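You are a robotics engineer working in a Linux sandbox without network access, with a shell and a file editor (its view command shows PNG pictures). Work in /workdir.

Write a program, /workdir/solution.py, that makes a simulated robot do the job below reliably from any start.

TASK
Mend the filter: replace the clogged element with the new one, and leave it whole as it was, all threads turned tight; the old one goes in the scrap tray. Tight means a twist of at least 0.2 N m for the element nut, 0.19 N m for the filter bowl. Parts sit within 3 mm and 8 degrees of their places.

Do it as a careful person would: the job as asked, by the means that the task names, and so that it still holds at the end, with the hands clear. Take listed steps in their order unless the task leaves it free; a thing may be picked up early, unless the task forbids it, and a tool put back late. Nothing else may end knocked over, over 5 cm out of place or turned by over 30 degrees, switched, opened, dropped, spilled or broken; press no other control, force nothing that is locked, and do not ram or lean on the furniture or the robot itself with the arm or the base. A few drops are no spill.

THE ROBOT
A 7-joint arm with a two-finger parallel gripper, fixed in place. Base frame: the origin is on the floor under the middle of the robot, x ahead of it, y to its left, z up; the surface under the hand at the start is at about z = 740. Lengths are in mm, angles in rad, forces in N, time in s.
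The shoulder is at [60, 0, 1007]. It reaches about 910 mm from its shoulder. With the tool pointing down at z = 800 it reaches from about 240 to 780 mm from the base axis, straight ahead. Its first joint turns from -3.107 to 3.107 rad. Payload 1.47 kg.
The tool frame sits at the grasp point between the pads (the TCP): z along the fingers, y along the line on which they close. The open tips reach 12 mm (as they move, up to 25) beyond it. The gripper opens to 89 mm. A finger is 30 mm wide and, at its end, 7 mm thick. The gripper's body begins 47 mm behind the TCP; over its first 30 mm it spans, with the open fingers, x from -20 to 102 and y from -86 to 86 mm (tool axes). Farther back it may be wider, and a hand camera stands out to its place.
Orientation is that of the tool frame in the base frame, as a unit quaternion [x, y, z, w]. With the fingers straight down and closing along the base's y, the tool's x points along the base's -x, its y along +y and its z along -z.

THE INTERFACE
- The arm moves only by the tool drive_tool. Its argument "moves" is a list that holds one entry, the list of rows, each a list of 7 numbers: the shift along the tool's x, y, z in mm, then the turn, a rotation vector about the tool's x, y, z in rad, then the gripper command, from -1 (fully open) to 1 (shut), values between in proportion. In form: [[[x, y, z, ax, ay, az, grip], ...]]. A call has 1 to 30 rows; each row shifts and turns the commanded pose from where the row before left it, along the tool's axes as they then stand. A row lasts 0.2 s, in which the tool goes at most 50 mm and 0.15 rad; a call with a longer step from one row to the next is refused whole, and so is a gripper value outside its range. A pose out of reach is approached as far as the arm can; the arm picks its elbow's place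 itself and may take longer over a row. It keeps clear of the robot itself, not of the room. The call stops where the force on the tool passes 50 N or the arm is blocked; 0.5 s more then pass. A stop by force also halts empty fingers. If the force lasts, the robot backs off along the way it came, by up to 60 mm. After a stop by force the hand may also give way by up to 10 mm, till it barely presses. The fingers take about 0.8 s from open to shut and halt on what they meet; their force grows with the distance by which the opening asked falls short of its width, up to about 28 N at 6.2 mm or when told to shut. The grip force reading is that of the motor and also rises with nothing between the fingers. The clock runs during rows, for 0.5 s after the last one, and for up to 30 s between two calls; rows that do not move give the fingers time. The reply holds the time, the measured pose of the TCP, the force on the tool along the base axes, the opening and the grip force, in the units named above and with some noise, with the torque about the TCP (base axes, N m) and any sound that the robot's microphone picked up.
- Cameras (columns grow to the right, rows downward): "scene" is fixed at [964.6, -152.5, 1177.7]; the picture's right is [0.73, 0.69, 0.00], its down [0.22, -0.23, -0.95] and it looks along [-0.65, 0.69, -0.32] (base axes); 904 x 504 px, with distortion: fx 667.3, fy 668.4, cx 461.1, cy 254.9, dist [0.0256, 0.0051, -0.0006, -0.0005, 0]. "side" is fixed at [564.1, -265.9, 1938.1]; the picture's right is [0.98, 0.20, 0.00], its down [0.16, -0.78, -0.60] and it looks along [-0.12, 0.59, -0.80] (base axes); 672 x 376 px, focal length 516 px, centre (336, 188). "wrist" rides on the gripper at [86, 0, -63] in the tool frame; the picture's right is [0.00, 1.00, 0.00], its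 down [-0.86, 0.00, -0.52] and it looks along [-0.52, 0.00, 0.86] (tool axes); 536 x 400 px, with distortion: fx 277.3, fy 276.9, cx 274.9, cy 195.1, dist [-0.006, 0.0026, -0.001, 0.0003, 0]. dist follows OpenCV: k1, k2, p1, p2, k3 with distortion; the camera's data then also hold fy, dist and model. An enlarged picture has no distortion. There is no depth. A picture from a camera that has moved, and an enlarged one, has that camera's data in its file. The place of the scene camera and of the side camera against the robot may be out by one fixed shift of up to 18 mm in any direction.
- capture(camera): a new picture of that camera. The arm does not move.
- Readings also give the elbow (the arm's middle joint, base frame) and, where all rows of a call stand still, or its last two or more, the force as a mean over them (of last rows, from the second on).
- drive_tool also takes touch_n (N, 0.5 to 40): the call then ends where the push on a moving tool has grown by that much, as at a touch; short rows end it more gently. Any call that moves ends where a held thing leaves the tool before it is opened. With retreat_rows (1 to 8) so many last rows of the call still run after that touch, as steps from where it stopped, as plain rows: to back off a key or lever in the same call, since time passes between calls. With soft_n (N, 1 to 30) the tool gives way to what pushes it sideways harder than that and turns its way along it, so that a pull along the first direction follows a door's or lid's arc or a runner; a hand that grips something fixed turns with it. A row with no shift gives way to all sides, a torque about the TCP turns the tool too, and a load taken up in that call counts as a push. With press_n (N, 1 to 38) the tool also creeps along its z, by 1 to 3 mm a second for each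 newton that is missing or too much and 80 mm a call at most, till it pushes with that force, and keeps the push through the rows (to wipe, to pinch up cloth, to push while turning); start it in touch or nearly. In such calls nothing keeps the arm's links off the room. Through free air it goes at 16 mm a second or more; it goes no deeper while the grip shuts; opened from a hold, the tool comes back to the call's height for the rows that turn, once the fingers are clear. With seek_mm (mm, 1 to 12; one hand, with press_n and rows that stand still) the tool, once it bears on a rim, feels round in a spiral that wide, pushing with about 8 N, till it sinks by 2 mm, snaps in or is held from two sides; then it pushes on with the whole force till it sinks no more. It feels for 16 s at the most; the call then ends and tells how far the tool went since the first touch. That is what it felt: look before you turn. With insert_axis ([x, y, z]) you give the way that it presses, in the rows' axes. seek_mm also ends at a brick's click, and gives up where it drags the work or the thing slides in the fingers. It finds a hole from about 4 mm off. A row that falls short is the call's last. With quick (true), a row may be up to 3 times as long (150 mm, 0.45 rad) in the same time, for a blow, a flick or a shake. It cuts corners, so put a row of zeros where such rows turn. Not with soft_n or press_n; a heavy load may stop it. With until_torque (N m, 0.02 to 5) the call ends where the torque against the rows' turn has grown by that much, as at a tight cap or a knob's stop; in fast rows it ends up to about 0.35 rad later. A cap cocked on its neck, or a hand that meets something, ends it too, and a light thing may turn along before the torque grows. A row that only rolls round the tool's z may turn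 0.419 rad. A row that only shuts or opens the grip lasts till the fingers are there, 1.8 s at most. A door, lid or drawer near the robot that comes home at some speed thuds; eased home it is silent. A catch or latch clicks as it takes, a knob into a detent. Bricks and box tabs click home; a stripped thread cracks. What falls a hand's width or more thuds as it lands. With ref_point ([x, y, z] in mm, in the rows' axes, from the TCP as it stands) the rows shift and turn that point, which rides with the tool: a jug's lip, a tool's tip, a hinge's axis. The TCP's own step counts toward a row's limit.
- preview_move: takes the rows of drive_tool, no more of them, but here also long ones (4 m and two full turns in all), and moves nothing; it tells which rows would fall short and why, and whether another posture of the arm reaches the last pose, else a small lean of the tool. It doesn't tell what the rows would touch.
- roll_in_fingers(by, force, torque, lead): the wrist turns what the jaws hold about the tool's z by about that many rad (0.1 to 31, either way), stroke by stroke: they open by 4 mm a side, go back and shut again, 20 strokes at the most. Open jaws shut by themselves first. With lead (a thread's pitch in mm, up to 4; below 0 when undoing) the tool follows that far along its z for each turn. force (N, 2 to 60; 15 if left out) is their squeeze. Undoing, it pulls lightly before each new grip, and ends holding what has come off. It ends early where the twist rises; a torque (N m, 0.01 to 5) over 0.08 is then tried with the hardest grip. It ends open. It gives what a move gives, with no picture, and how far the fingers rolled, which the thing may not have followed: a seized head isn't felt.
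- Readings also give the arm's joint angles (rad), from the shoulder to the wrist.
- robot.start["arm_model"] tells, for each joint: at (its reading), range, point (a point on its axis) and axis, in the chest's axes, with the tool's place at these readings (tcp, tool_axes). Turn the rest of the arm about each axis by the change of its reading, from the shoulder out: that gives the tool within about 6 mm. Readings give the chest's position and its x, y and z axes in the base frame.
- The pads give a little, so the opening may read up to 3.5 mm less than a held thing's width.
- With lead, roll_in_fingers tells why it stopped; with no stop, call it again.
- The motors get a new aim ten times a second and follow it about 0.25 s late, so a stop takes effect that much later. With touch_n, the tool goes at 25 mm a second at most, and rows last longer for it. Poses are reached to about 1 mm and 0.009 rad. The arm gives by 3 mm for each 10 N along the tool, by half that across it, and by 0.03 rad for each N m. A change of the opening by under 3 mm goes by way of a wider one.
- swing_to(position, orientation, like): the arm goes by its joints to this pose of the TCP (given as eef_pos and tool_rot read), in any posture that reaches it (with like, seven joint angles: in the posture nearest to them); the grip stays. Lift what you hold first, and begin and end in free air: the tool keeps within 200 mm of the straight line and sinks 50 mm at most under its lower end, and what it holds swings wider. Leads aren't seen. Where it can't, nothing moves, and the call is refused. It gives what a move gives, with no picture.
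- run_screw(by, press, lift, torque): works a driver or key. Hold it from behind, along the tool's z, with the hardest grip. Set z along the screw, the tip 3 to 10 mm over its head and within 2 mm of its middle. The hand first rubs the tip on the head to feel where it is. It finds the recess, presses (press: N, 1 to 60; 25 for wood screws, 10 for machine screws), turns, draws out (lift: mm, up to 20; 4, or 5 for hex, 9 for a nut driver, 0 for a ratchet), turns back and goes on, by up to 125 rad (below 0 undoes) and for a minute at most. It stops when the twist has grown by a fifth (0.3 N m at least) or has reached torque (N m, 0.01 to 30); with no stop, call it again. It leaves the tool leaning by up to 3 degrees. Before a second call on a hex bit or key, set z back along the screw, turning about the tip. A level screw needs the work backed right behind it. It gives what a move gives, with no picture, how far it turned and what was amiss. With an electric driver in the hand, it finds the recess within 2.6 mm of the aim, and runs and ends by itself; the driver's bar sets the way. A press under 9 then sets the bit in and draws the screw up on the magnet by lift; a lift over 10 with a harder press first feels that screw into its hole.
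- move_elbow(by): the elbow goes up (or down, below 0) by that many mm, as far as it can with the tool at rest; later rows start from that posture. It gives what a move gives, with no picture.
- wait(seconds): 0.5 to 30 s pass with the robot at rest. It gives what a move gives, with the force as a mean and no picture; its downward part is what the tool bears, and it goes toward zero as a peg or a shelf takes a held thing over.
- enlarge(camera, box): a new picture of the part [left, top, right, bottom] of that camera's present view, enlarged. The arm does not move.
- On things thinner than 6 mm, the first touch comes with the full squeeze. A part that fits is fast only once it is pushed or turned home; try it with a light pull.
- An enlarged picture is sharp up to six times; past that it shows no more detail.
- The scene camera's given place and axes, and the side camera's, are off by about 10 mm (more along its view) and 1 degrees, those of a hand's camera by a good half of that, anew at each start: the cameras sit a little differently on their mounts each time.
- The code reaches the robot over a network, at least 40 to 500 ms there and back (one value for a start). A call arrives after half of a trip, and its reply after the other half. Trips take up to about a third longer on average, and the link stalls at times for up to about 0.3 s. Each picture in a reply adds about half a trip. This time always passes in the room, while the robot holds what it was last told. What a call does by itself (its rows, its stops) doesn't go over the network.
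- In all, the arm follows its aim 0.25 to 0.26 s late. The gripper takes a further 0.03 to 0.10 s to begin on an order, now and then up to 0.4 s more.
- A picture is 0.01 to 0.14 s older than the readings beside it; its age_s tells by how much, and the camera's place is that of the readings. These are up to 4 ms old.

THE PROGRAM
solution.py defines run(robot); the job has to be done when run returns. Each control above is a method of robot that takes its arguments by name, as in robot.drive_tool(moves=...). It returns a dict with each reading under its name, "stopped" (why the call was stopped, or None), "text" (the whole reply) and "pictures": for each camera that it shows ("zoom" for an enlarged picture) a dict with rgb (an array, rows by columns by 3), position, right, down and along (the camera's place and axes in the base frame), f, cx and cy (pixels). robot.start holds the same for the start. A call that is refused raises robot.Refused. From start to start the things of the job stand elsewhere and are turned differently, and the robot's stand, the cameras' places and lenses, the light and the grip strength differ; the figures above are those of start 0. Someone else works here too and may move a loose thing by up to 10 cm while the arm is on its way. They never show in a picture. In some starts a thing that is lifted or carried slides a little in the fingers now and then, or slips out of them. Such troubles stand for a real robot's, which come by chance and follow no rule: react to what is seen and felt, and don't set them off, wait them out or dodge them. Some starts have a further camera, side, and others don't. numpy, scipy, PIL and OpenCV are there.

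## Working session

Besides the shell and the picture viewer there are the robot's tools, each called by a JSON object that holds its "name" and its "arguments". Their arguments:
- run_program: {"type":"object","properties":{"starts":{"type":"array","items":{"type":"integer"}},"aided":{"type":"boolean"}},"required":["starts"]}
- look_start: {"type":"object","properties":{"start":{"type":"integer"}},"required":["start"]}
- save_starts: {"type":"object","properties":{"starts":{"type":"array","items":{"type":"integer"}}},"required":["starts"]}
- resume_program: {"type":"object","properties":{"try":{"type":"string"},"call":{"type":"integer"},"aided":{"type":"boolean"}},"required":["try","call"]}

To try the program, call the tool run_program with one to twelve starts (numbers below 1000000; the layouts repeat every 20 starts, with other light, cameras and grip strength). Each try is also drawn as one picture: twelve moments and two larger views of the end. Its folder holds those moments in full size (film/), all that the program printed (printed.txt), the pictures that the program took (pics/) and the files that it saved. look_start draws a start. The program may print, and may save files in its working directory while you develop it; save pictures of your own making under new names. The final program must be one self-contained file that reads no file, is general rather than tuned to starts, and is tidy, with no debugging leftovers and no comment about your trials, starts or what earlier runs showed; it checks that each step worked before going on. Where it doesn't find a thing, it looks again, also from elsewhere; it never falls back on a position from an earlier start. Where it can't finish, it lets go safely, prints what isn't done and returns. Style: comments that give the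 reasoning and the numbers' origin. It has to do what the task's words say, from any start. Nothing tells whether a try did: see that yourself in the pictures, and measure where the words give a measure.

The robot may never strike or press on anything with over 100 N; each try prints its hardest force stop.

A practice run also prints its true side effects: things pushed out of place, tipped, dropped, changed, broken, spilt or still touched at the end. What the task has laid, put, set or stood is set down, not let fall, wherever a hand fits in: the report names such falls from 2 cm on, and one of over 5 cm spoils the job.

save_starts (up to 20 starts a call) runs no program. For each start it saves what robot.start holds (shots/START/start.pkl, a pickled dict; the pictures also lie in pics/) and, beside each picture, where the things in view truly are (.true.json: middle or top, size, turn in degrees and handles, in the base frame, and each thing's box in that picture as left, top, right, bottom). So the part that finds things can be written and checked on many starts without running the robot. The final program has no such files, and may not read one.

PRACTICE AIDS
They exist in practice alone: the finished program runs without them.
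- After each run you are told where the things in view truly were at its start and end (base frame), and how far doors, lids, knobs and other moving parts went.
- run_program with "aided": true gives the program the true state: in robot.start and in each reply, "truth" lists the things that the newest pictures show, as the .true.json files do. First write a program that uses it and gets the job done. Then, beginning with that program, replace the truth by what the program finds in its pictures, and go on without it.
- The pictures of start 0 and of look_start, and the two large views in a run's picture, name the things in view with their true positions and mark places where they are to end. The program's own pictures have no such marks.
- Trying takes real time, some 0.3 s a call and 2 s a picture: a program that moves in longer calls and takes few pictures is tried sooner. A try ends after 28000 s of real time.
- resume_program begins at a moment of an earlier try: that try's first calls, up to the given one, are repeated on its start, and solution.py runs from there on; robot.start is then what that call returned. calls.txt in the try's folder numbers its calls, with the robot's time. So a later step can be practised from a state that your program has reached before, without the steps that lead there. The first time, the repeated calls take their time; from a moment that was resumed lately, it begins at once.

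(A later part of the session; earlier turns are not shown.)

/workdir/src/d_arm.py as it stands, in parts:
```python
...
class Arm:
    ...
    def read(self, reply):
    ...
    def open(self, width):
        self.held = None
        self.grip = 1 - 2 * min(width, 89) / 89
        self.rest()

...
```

```bash
cd /workdir; python - <<'E'
s=open('dev/t3.py').read()
a=s.index("    caps={"); b=s.index("\n",a)
s=s[:a]+"""    P=sorted(f.split('/')[-1] for f in glob.glob(run+'/pics/*.png') if 'zoom' not in f and '/000_' not in f)
    T=[float(c[1]) for c in calls if c[3]=='capture']; assert len(P)==len(T),(run,len(P),len(T))
    caps={t:int(f[:3]) for t,f in zip(T,P) if 'wrist' in f}"""+s[b:]
open('dev/t3.py','w').write(s)
E
time python dev/t3.py runs/017_start2{1,2,3,4,7,8,9} > dev/t3.out; awk '!s[$1 $3 $4 $5 $6 $7 $8]++' dev/t3.out | cut -c1-150
```

```text
21  33 element tilt   0 d  76 | st 0.85 e 1.9 false 0.50 [781. 304.]   | ly 0.62 e 1.9 false 0.46 [617. 506.]  
21  76 element tilt  90 d  87 | st 0.56 e 4.9 false 0.57 [753. 364.]   | ly 0.72 e 1.3 false 0.50 [758. 364.]  
21  99 element tilt  90 d  83 | st 0.61 e 6.6 false 0.51 [668.  71.]   | ly 0.68 e 1.3 false 0.53 [738. 253.]  
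21 144 element tilt  90 d  98 | st 0.53 e 7.8 false 0.51 [700.  81.]   | ly 0.72 e 2.3 false 0.53 [771. 284.]  
21 146 element tilt  90 d  85 | st 0.60 e 4.8 false 0.55 [736. 213.]   | ly 0.75 e 2.3 false 0.53 [741. 213.]  
21 168 element tilt  90 d  88 | st 0.60 e 5.3 false 0.51 [731. 203.]   | ly 0.69 e 0.4 false 0.50 [657.  23.]  
21 208 element tilt  90 d  79 | st 0.54 e 8.4 false 0.56 [680.  21.]   | ly 0.71 e 0.8 false 0.53 [769. 220.]  
21 229 element tilt  90 d  86 | st 0.53 e 5.7 false 0.53 [673.  36.]   | ly 0.69 e 1.5 false 0.50 [675.  33.]  
22  32 element tilt   0 d  94 | st 0.80 e 1.8 false 0.47 [625. 498.]   | ly 0.69 e 2.9 false 0.46 [627. 501.]  
22 149 er bowl tilt   0 d 126 | st 0.80 e 4.6 false 0.41 [570. 364.]   | ly 0.64 e21.3 false 0.44 [580. 364.]  
22 170 er bowl tilt  91 d 186 | st 0.41 e27.4 false 0.41 [580. 349.]   | ly 0.66 e 1.2 false 0.47 [599. 349.]  
22 172 er bowl tilt  91 d  86 | st 0.45 e20.7 false 0.44 [652. 431.]   | ly 0.65 e 1.2 false 0.45 [704. 407.]  
22 212 er bowl tilt  91 d  87 | st 0.45 e20.7 false -                  | ly 0.65 e 1.2 false 0.50 [685. 397.]  
23  33 element tilt   0 d  98 | st 0.70 e 1.1 false 0.44 [ 602. -212.] | ly 0.70 e 2.4 false 0.47 [ 559. -285.]
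23 277 ent nut tilt 180 d  76 | st 0.82 e 0.7 false 0.60 [ 528. -201.] | ly 0.79 e 1.8 false 0.61 [ 365. -307.]
23 279 ent nut tilt 180 d  68 | st 0.89 e 1.8 false 0.64 [ 317. -316.] | ly 0.84 e 1.8 false 0.60 [ 320. -309.]
24  33 element tilt   0 d  55 | st 0.82 e 0.8 false 0.44 [ 665. -454.] | ly 0.61 e 3.3 false 0.45 [ 723. -409.]
24  68 element tilt  90 d  84 | st 0.65 e 5.9 false 0.55 [ 544. -421.] | ly 0.69 e 3.5 false 0.50 [ 544. -426.]
24  91 element tilt  90 d  88 | st 0.61 e 7.0 false 0.55 [ 448. -467.] | ly 0.70 e 1.1 false 0.50 [ 448. -469.]
24 134 element tilt   0 d  65 | st 0.84 e 1.5 false 0.56 [ 675. -444.] | ly 0.64 e 1.5 false 0.54 [ 678. -447.]
24 155 element tilt  90 d  62 | st 0.64 e 7.3 false 0.56 [ 640. -426.] | ly 0.68 e 2.9 false 0.53 [ 425. -477.]
24 158 element tilt  90 d  89 | st 0.56 e 2.9 false 0.49 [ 374. -434.] | ly 0.76 e 2.9 false 0.53 [ 377. -439.]
24 179 element tilt  90 d  86 | st 0.55 e 7.9 false 0.55 [ 559. -444.] | ly 0.70 e 1.3 false 0.53 [ 561. -449.]
27  33 element tilt   0 d  83 | st 0.81 e 0.8 false -                  | ly 0.62 e 4.0 false -                 
27  65 element tilt  90 d  79 | st 0.54 e 7.2 false 0.55 [695. 286.]   | ly 0.68 e 1.1 false 0.53 [700. 286.]  
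27  89 element tilt  90 d  87 | st 0.66 e 4.1 false 0.56 [660. 205.]   | ly 0.68 e 2.2 false 0.54 [690. 407.]  
27 133 element tilt  90 d  85 | st 0.50 e 4.8 false 0.54 [685. 208.]   | ly 0.76 e 0.8 false 0.55 [690. 205.]  
27 136 element tilt  90 d  86 | st 0.59 e 4.8 false 0.55 [645. 145.]   | ly 0.72 e 1.8 false 0.54 [650. 142.]  
27 140 element tilt  90 d 109 | st    -       false 0.55 [794.  49.]   | ly    -       false 0.53 [796.  46.]  
27 144 element tilt  90 d 407 | st    -       false 0.54 [534. 609.]   | ly    -       false 0.55 [539. 609.]  
27 147 element tilt  90 d 276 | st    -       false -                  | ly    -       false 0.44 [673. 470.]  
27 149 element tilt  90 d 278 | st    -       false -                  | ly    -       false -                 
27 151 element tilt  90 d 170 | st 0.45 e 8.9 false 0.50 [758. 326.]   | ly 0.46 e 2.9 false 0.53 [761. 324.]  
27 155 element tilt  90 d  81 | st 0.57 e 7.1 false 0.54 [645. 134.]   | ly 0.72 e 1.8 false 0.53 [650. 134.]  
27 217 element tilt  90 d  80 | st 0.65 e 6.1 false 0.54 [710. 390.]   | ly 0.64 e 1.3 false 0.53 [670. 160.]  
27 249 element tilt  90 d  90 | st 0.72 e 4.3 false 0.51 [657. 180.]   | ly 0.69 e 0.8 false 0.53 [693. 372.]  
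28  33 element tilt   0 d  99 | st 0.71 e 2.5 false -                  | ly 0.59 e 2.2 false 0.49 [753. -70.]  
28 134 er bowl tilt   0 d 119 | st 0.66 e 3.9 false 0.41 [ 397. -414.] | ly 0.51 e11.8 false 0.45 [ 393. -438.]
28 156 er bowl tilt  92 d 174 | st 0.51 e19.8 false -                  | ly 0.79 e 2.3 false 0.44 [ 633. -385.]
28 159 er bowl tilt  92 d  88 | st 0.50 e17.8 false -                  | ly 0.72 e 2.3 false 0.45 [ 695. -438.]
28 180 er bowl tilt  92 d  89 | st 0.49 e22.4 false -                  | ly 0.76 e 0.9 false -                 
28 183 er bowl tilt  92 d 190 | st    -       false -                  | ly 0.72 e 3.9 false -                 
28 195 er bowl tilt  92 d 198 | st    -       false -                  | ly 0.72 e 3.9 false 0.42 [ 532. -476.]
28 238 er bowl tilt   0 d 132 | st 0.72 e 8.1 false -                  | ly 0.78 e11.3 false -                 
28 240 er bowl tilt   0 d  78 | st 0.86 e 5.5 false -                  | ly 0.51 e16.1 false -                 
28 261 er bowl tilt  92 d 156 | st 0.51 e20.8 false -                  | ly 0.90 e 4.0 false -                 
28 263 er bowl tilt  92 d  99 | st 0.41 e18.9 false -                  | ly 0.94 e 2.5 false -                 
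28 275 er bowl tilt  92 d 109 | st    -       false -                  | ly 0.94 e 2.5 false -                 
28 278 er bowl tilt  92 d 134 | st 0.42 e17.7 false 0.44 [ 709. -265.] | ly 0.93 e 2.5 false 0.45 [ 709. -260.]
28 280 er bowl tilt  92 d  78 | st 0.42 e19.1 false 0.42 [ 777. -275.] | ly 0.93 e 2.5 false 0.46 [ 786. -265.]
28 284 er bowl tilt  92 d  74 | st    -       false -                  | ly    -       false 0.41 [503. -97.]  
28 295 er bowl tilt  92 d 238 | st    -       false -                  | ly 0.86 e 2.5 false -                 
28 317 er bowl tilt  92 d  87 | st 0.47 e17.2 false -                  | ly 0.91 e 3.5 false -                 
28 321 er bowl tilt  92 d 194 | st    -       false -                  | ly 0.85 e 5.1 false -                 
28 325 er bowl tilt  92 d 103 | st 0.53 e19.0 false -                  | ly 0.93 e 3.5 false -                 
28 330 er bowl tilt  92 d  86 | st 0.56 e21.1 false -                  | ly 0.94 e 3.5 false -                 
28 335 er bowl tilt  92 d  94 | st 0.51 e19.0 false -                  | ly 0.91 e 3.5 false -                 
29  33 element tilt   0 d  67 | st 0.95 e 2.2 false 0.41 [662.  97.]   | ly 0.59 e 4.6 false 0.42 [700.  71.]  
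29 293 ent nut tilt  90 d 193 | st 0.47 e 3.8 false 0.57 [492. 617.]   | ly 0.70 e 4.0 false 0.59 [488. 615.]  
29 295 ent nut tilt  90 d  92 | st 0.49 e 5.4 false 0.65 [516. 207.]   | ly 0.62 e 2.6 false 0.66 [514. 212.]  
real	2m1.628s
user	3m54.342s
sys	0m0.615s
```

```bash
cd /workdir; ls; ls src dev runs; wc -l src/*; cat src/a_head.py src/b_shapes.py
```

```text
dev
pics
runs
shots
solution.py
src
src_015
start0
dev:
all_scene.png
all_side.png
all_wrist.png
build.sh
chroma.py
e1.py
e2.py
e3.py
e4.py
e5.py
e6.py
e7.py
e8.py
geo1.py
geo2.py
geo3.py
harness.py
lib0.py
m.png
m1.png
m2.png
m3.png
mont.py
ov.py
showdata.py
t1.py
t2.py
t3.out
t3.py
tab.py
v0.py
x1.py
x2.py
x3.py

runs:
002_start14
003_start14
004_start14
005_start14
006_start14
007_start0
007_start1
007_start2
007_start3
007_start4
007_start6
008_start0
008_start2
009_start6
010_start6
011_start17
011_start18
011_start6
012_start17
012_start18
012_start6
013_start0
013_start14
013_start3
013_start6
014_start0
014_start17
014_start3
014_start6
015_start0
015_start14
015_start17
015_start18
015_start3
015_start6
016_start0
016_start14
016_start17
016_start6
017_start21
017_start22
017_start23
017_start24
017_start25
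017_start26
017_start27
017_start28
017_start29

src:
a_head.py
b_shapes.py
c_vision.py
d_arm.py
e_job.py
   22 src/a_head.py
   71 src/b_shapes.py
  150 src/c_vision.py
  185 src/d_arm.py
  511 src/e_job.py
  939 total
"""Mend the filter: bowl off, nut off, old element to the scrap tray, new element on, nut and bowl tight.

Things are found by their outlines against the teal table. The filter itself serves to calibrate the
hand camera, every approach is guarded by touch, and every step is checked by the finger opening, the
height of contact or the twist at the wrist. Units are mm, rad, N and N m.
"""
from dataclasses import dataclass, replace

import cv2
import numpy as np
from scipy.ndimage import distance_transform_edt, map_coordinates
from scipy.optimize import least_squares
from scipy.spatial.transform import Rotation


class Failed(Exception):
    """A step cannot be done."""


class Slipped(Exception):
    """The held part has left the fingers."""


# ---------------------------------------------------------------- the things of the job

def rings(*radius_height):
    """Corner points of a round body, from (radius, height) pairs."""
    angle = np.linspace(0, 2 * np.pi, 48, endpoint=False)
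    return np.vstack([np.c_[r * np.cos(angle), r * np.sin(angle), np.full(48, z)] for r, z in radius_height])


def grid(*axes):
    """All combinations of the given coordinates, one to a row."""
    return np.stack(np.meshgrid(*axes, indexing='ij'), axis=-1).reshape(-1, len(axes)).astype(float)


def placed(points, pose):
    """A thing's points in the base frame; a pose is (x, y, z, yaw) of the middle of its foot."""
    c, s = np.cos(pose[3]), np.sin(pose[3])
    return points @ np.array([[c, s, 0], [-s, c, 0], [0, 0, 1]]) + pose[:3]


@dataclass(eq=False)
class Thing:
    name: str
    body: np.ndarray            # corners of its convex shape
    rim: np.ndarray             # corners of the piece that shows crisp edges; glossy flanks mirror the table
    pose: np.ndarray = None     # where it was last seen on the table, None while it is elsewhere
    lying: bool = False

    @property
    def height(self):
        return self.body[:, 2].max()

    @property
    def radius(self):
        return np.hypot(*self.body[:, :2].T).max()


@dataclass(eq=False)
class Part(Thing):
    width: float = 0            # where the fingers hold it
    hold: float = 0             # TCP above its foot when held
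    seat: float = 0             # its foot above the table when it is home on the filter
    pitch: float = 0            # of its thread, if it has one
    entry: float = 0            # its foot above the table where that thread begins
    twist: float = 0            # what the task calls tight

    def on_its_side(self):
        """The part as it lies after a fall, its middle over the origin and its top toward x.

        It may have rolled up against something, so it is held by its ends if the fingers span them,
        and with the fingertips just above the 13 mm of the filter's plate.
        """
        x, y, z = self.body.T
        body = np.c_[z - self.height / 2, y, x + self.radius]
        width = self.height if self.height < 60 else 2 * self.radius
        return Part(self.name, body, body, width=width, hold=TIP + 16, lying=True)


# Sizes were measured on the parts, by touch and from the hand camera's pictures.
PLATE = grid((-84.8, 84.8), (-51.85, 51.85), (0, 13.2))
TRAY = grid((-75, 75), (-55, 55), (0, 30))
BOWL = rings((28.5, 0), (27.3, 71), (17.5, 90))
CAP = rings((27.3, 68.5), (27.3, 71))
NUT = rings((13.3, 0), (13.3, 15))
NUT_FACE = rings((12.9, 15))
ELEMENT = rings((15, 0), (15, 38))
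ELEMENT_RIM = rings((14.75, 0), (14.9, 37.4))
STUD_TIP = 94       # above the table
TRAY_FLOOR = 4
TIP = 25            # how far the fingertips reach past the TCP at openings under 45 mm
```

```bash
cd /workdir; cat src/c_vision.py src/d_arm.py
```

```text
# ---------------------------------------------------------------- pictures

class View:
    """One picture, free of distortion. mount is the camera's error: a shift (mm) and a turn (mrad)."""

    def __init__(self, picture, mount=(0,) * 6):
        self.f = picture['f']
        self.centre = np.array([picture['cx'], picture['cy']]) - 0.5    # pixel i spans i to i + 1
        self.origin = np.array(picture['position'], float)
        self.axes = np.column_stack([picture['right'], picture['down'], picture['along']])
        self.mount = np.array(mount, float)
        rgb = picture['rgb']
        if 'dist' in picture:
            lens, ideal = (np.array([[self.f, 0, self.centre[0]], [0, fy, self.centre[1]], [0, 0, 1]])
                           for fy in (picture.get('fy', self.f), self.f))
            rgb = cv2.undistort(rgb, lens, np.array(picture['dist'], float), None, ideal)
        red, green, _ = cv2.split(cv2.GaussianBlur(rgb.astype(np.float32), (0, 0), 0.8))
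        # The table is greener and brighter than any part, so this always rises outward across an outline.
        self.contrast = 2.5 * green - 1.5 * red
        # Green over red ignores shade: about 0.3 on the table, 0 on grey, -0.4 on brown, -1 on the tray.
        self.hue = np.log((green + 6) / (red + 6))
        teal = self.hue >= min(0.18, np.percentile(self.hue, 90))
        self.table = (self.hue > np.median(self.hue[teal]) - 0.13) & (green > 0.4 * np.median(green[teal]))
        self.red = cv2.blur((self.hue < -0.6).astype(np.float32), (9, 9)) > 0.15    # grown to its blurred rim

    def local(self, points):
        turn = cv2.Rodrigues(self.mount[3:] / 1000)[0]
        return ((points - self.origin) @ self.axes - self.mount[:3]) @ turn

    def project(self, points):
        q = self.local(points)
        return self.centre + self.f * q[..., :2] / np.maximum(q[..., 2:], 1)

    def scale(self, point):
        """Pixels to a millimetre at that point."""
        return self.f / max(self.local(point)[2], 1)

    def lookup(self, mask, pixels):
        """The mask's values at these pixels, False outside the picture."""
        u, v = np.moveaxis(np.rint(pixels).astype(int), -1, 0)
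        rows, columns = mask.shape
        return mask[v.clip(0, rows - 1), u.clip(0, columns - 1)] & (u >= 0) & (u < columns) & (v >= 0) & (v < rows)

    def silhouette(self, shape, pose):
        mask = np.zeros(self.table.shape, np.uint8)
        return cv2.fillConvexPoly(mask, cv2.convexHull(self.project(placed(shape, pose)).astype(np.int32)), 1) > 0

    def outline(self, shape, pose, count):
        """Evenly spread points of the shape that form its outline here, and the outward normals in the picture."""
        pixels = self.project(placed(shape, pose))
        order = cv2.convexHull(pixels.astype(np.float32), returnPoints=False)[:, 0]
        order = np.append(order, order[0])
        sides = np.diff(pixels[order], axis=0)
        run = np.r_[0, np.cumsum(np.hypot(*sides.T))]
        at = (np.arange(count) + 0.5) / count * run[-1]
        points = np.column_stack([np.interp(at, run, shape[order, k]) for k in range(3)])
        sides = sides[np.searchsorted(run, at) - 1]
        return points, sides[:, ::-1] * [1, -1] / np.hypot(*sides.T)[:, None]

    def edges(self, shape, pose, reach):
        """Outline points with the edge pixel found within reach (mm) of each, its normal, and their share of all."""
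        points, normals = self.outline(shape, pose, 96)
        raised = points[:, 2] > 1       # the foot is blurred by its own shadow
        points, normals = points[raised], normals[raised]
        pixels = self.project(placed(points, pose))
        reach = np.ceil(reach * self.scale(placed(shape, pose).mean(axis=0))) + 1
        steps = np.arange(-reach, reach + 0.1, 0.5)
        lines = pixels[:, None] + steps[:, None] * normals[:, None]
        along = normals[:, None, ::-1] * [-1, 1]
        profile = np.mean([map_coordinates(self.contrast, (lines + k * along).T[::-1], order=1, cval=np.nan).T
                           for k in (-1.5, 0, 1.5)], axis=0)
        rise = np.nan_to_num(profile[:, 2:] - profile[:, :-2])
        peak = rise.argmax(axis=1).clip(1, rise.shape[1] - 2)
        a, b, c = (rise[np.arange(len(peak)), peak + k] for k in (-1, 0, 1))
        shift = steps[peak + 1] + 0.25 * np.clip((a - c) / np.minimum(a - 2 * b + c, -1e-6), -1, 1)
        clear = b > 4                   # grey levels to a pixel; grain stays below that
        return points[clear], (pixels + shift[:, None] * normals)[clear], normals[clear], 1 / max(len(peak), 1)

    def misfit(self, edges, pose):
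        """How far (mm) the outline at this pose lies outside each of the edges."""
        points, pixels, normals, _ = edges
        world = placed(points, pose)
        return np.sum((self.project(world) - pixels) * normals, axis=1) * self.local(world)[:, 2] / self.f

    def agreement(self, shape, pose, tolerance=0.4):
        """How well edges within the tolerance (mm) pin the outline in its least held direction; a full circle gives 1."""
        edges = _, _, normals, share = self.edges(shape, pose, 3 * tolerance)
        normals = normals[np.abs(self.misfit(edges, pose)) < tolerance]
        return 2 * share * np.linalg.eigvalsh(normals.T @ normals)[0]


def search(view, shape, yaws, coloured, spots, z):
    """Rough poses, best first, with the thing's colour just inside its outline and table just outside.

    spots are the middles of 48 mm tiles; within a tile the outline is only shifted, not drawn anew.
    """
    step = np.clip(np.ptp(shape[:, 1]) / 12, 2.4, 6)
    offsets = grid(*[np.arange(-24 + step / 2, 24, step)] * 2, (0,))
    covered = ~view.table
    matches = []
    for spot in spots:
        middle = np.r_[spot, z + shape[:, 2].mean()]
        pixels = view.project(middle + offsets)
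        if not view.lookup(covered, pixels).any():
            continue
        shifts = pixels - view.project(middle)
        margin = max(step * view.scale(middle), 2)
        best = (0, None)
        for yaw in yaws:
            pose = np.r_[spot, z, yaw]
            points, normals = view.outline(shape, pose, 40)
            pixels = view.project(placed(points, pose)) + shifts[:, None]
            # The narrow margin centres the match, the wide one forgives the grid's coarseness.
            score = np.mean([view.lookup(coloured, pixels - k * margin * normals)
                             & view.lookup(view.table, pixels + k * margin * normals) for k in (0.6, 1.6)], axis=(0, 2))
            if score.max() > best[0]:
                best = (score.max(), pose + np.r_[offsets[score.argmax()], 0])
        if best[0] > 0.4:       # things partly hidden by another still reach this
            matches.append(best)
    return sorted(matches, key=lambda match: -match[0])


def fit(sights, values, reaches, prior):
    """Adjust values until outlines lie on the pictures' edges, looking less far (mm) in each round.

    sights(values) lists (view, shape, pose). prior is the spread expected of each value; it only
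    matters for what the pictures leave open.
    """
    first = values = np.array(values, float)
    for reach in reaches:
        found = [view.edges(shape, pose, reach) for view, shape, pose in sights(values)]
        width = max(reach / 6, 0.12)    # edges further off than this count less and less

        def residuals(trial):
            misfits = [view.misfit(edges, pose) for (view, _, pose), edges in zip(sights(trial), found)]
            return np.concatenate(misfits + [0.1 * (trial - first) / prior])

        values = least_squares(residuals, values, loss='cauchy', f_scale=width, x_scale=prior).x
    return values


def fit_pose(view, shape, pose, reaches=(8, 4, 2, 1)):
    """Refine place and yaw of a thing whose height is known; also gives the agreement reached."""
    def posed(values):
        return pose + np.insert(values, 2, 0)

    pose = posed(fit(lambda values: [(view, shape, posed(values))], np.zeros(3), reaches, np.array([10, 10, 0.1])))
    return pose, view.agreement(shape, pose)


# ---------------------------------------------------------------- the arm

SHOULDER = np.array([60, 0])
TURN = 2.4          # the hand's usual turn: camera toward the robot, wrist 0.7 rad short of its limit
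WRIST_LIMIT = 2.8   # the greatest turn used


def polar(position):
    """Distance and bearing from the axis of the arm's first joint."""
    x, y = np.moveaxis(np.asarray(position)[..., :2] - SHOULDER, -1, 0)
    return np.hypot(x, y), np.arctan2(y, x)


def cartesian(radius, bearing):
    return SHOULDER + radius * np.array([np.cos(bearing), np.sin(bearing)])


def wrapped(angle):
    return (angle + np.pi) % (2 * np.pi) - np.pi


def hand_axes(position, turn, lean=0):
    """Tool axes: fingers down, camera side turned from 'away from the robot', then raised by lean."""
    return Rotation.from_euler('ZXY', [polar(position)[1] + turn, np.pi, lean]).as_matrix()


def farthest(z):
    """Reach with the fingers down: the stretched arm is a 649 mm arc, 76 mm out, about z = 760."""
    return 70 + np.sqrt(max(649 ** 2 - (z - 760) ** 2, 0))


class Arm:
    """Moves the hand in the coordinates (radius, bearing, z, turn, lean).

    Rows are steps from the commanded pose, which lies off the measured one whenever the arm flexes,
    so the commanded pose is kept here as the aim.
    """

    def __init__(self, robot):
        self.robot = robot
        self.grip = -1
        self.held = None
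        self.mount = np.zeros(6)
        self.read(robot.start)
        self.aim = self.measured()
        # The hand camera in the tool frame, to aim enlargements without taking a picture first.
        view = View(robot.start['pictures']['wrist'])
        self.eye = (self.axes.T @ (view.origin - self.position), self.axes.T @ view.axes)
        self.lens = (view.f, view.centre, np.array(view.table.shape[::-1]))

    def read(self, reply):
        self.position = np.array(reply['eef_pos'], float)
        self.axes = Rotation.from_quat(reply['tool_rot']).as_matrix()
        self.joints = list(reply['joint angles'])
        self.opening = reply['opening']
        self.force = np.array(reply.get('mean force', reply['contact_force']), float)
        self.moment = reply['moment'][2]
        return bool(reply.get('stopped'))

    def measured(self):
        radius, bearing = polar(self.position)
        turn = np.arctan2(self.axes[0, 1], -self.axes[1, 1]) - bearing
        turn = wrapped(turn + self.joints[6]) - self.joints[6]      # unwrapped as the wrist joint is
        return np.array([radius, bearing, self.position[2], turn, np.arctan2(self.axes[2, 0], -self.axes[2, 2])])

    def drive(self, steps, **options):
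        """Run rows of shift and turn with the present grip. True if something stopped them."""
        rows = [np.round(step, 7).tolist() + [float(self.grip)] for step in steps]
        return any(self.read(self.robot.drive_tool(moves=[rows[k:k + 30]], **options)) for k in range(0, len(rows), 30))

    def rest(self):
        self.drive([np.zeros(6)] * 2)

    def check_hold(self):
        if self.held and self.opening < self.held.width - 6:
            self.held = None
            raise Slipped

    def go(self, goal, speed=200, **options):
        """Move the aim evenly to the goal, at most at that many mm a second. True if something stopped it."""
        change = np.abs(goal - self.aim)
        length = np.linalg.norm(change[:3] * [1, max(goal[0], self.aim[0]), 1])
        angle = change[1] + change[3] + change[4]
        count = int(max(length / (0.2 * speed), angle / (0.14 if length or change[4] else 0.4))) + 1
        frames = []
        for radius, bearing, z, turn, lean in np.linspace(self.aim, goal, count + 1):
            position = np.r_[cartesian(radius, bearing), z]
            frames.append((position, hand_axes(position, turn, lean)))
        steps = [np.r_[axes.T @ (there - here), Rotation.from_matrix(axes.T @ turned).as_rotvec()]
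                 for (here, axes), (there, turned) in zip(frames, frames[1:])]
        stopped = self.drive(steps + [np.zeros(6)], **options)
        self.aim = goal
        if stopped:
            self.rest()     # gives the fingers time to shut, should it have been a part slipping out
            self.aim = np.where(change > 1e-6, self.measured(), goal)
        self.check_hold()
        return stopped

    def move(self, position, turn, lean=0, **options):
        """Go on an arc about the robot, as near to the position as the reach allows."""
        radius, bearing = polar(position)
        return self.go(np.array([min(radius, farthest(position[2])), bearing, position[2], turn, lean]), **options)

    def slide(self, z, speed=25, touch=4):
        """Go straight up or down to z and stop at a touch. True if it touched."""
        return self.go(np.r_[self.aim[:2], z, self.aim[3:]], speed, touch_n=touch)

    def roll(self, angle, sink=0, **options):
        """Turn about the upright, in the sense that tightens, and go down by sink meanwhile."""
        return self.go(self.aim - [0, 0, sink, angle, 0], **options)

    def rise(self, z):
        if self.aim[2] < z:
            self.go(np.r_[min(self.aim[0], farthest(z)), self.aim[1], z, self.aim[3:]], speed=100)

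    def travel(self, position, turn):
        """Up first, then across."""
        self.rise(position[2])
        if self.move(position, turn):
            raise Failed('the arm was stopped on its way')

    def settle(self, position, turn, lean=0):
        """Reach a nearby pose exactly: rows end some mm off, a move by the joints within 0.5 mm."""
        if self.move(position, turn, lean, touch_n=5):
            return False
        orientation = Rotation.from_matrix(hand_axes(position, turn, lean)).as_quat()
        try:
            self.read(self.robot.swing_to(position=[float(x) for x in position], orientation=orientation.tolist(),
                                          like=self.joints))
            self.aim = np.r_[polar(position), position[2], turn, lean]
        except self.robot.Refused:
            pass        # the check below decides whether the rows came close enough
        self.check_hold()
        return np.linalg.norm(self.position - position) < 2.5

    def relax(self):
        """Give way till the tool barely presses: the arm flexes 0.3 mm a newton along the tool, half that across."""
        self.rest()
        self.drive([np.r_[self.axes.T @ self.force * [0.15, 0.15, 0.3], 0, 0, 0], np.zeros(6), np.zeros(6)])
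        self.aim = self.measured()
        self.check_hold()

    def seek(self):
        """Feel round for the way on under the held part, and press it home."""
        self.drive([np.zeros(6)] * 3, press_n=8, seek_mm=6)
        self.relax()

    def land(self, z):
        """Go down to a contact expected at z, the last 10 mm slowly. True if it touched."""
        return (self.aim[2] > z + 13 and self.slide(z + 10)) or self.slide(z - 8, speed=7, touch=3)

    def open(self, width):
        self.held = None
        self.grip = 1 - 2 * min(width, 89) / 89
        self.rest()

    def shut(self, width):
        """Grip hard. True if what is between the fingers has that width; the pads give up to 3.5 mm."""
        self.grip = 1
        self.rest()
        return abs(self.opening - width) < 3.5

    def twist(self, readings):
        """Mean twist in the sense of tightening; a single reading is good to about 0.04 N m."""
        moments = [self.moment]
        while len(moments) < readings:
            self.drive([np.zeros(6)])
            moments.append(self.moment)
        return np.mean(moments)

    def look(self):
        return View(self.robot.capture(camera='wrist')['pictures']['wrist'], self.mount)

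    def look_closely(self, points):
        """An enlarged picture of these points, with room for 12 mm of error in their place."""
        (place, axes), (f, centre, size) = self.eye, self.lens
        q = ((points - self.position) @ self.axes - place) @ axes
        depth = np.maximum(q[:, 2:], 20)
        pixels, room = centre + f * q[:, :2] / depth, 12 * f / depth
        low = np.clip((pixels - room).min(axis=0), 0, size - 40)
        high = np.clip((pixels + room).max(axis=0), low + 40, size)
        reply = self.robot.enlarge(camera='wrist', box=[int(x) for x in (*low, *high)])
        return View(reply['pictures']['zoom'], self.mount)
```

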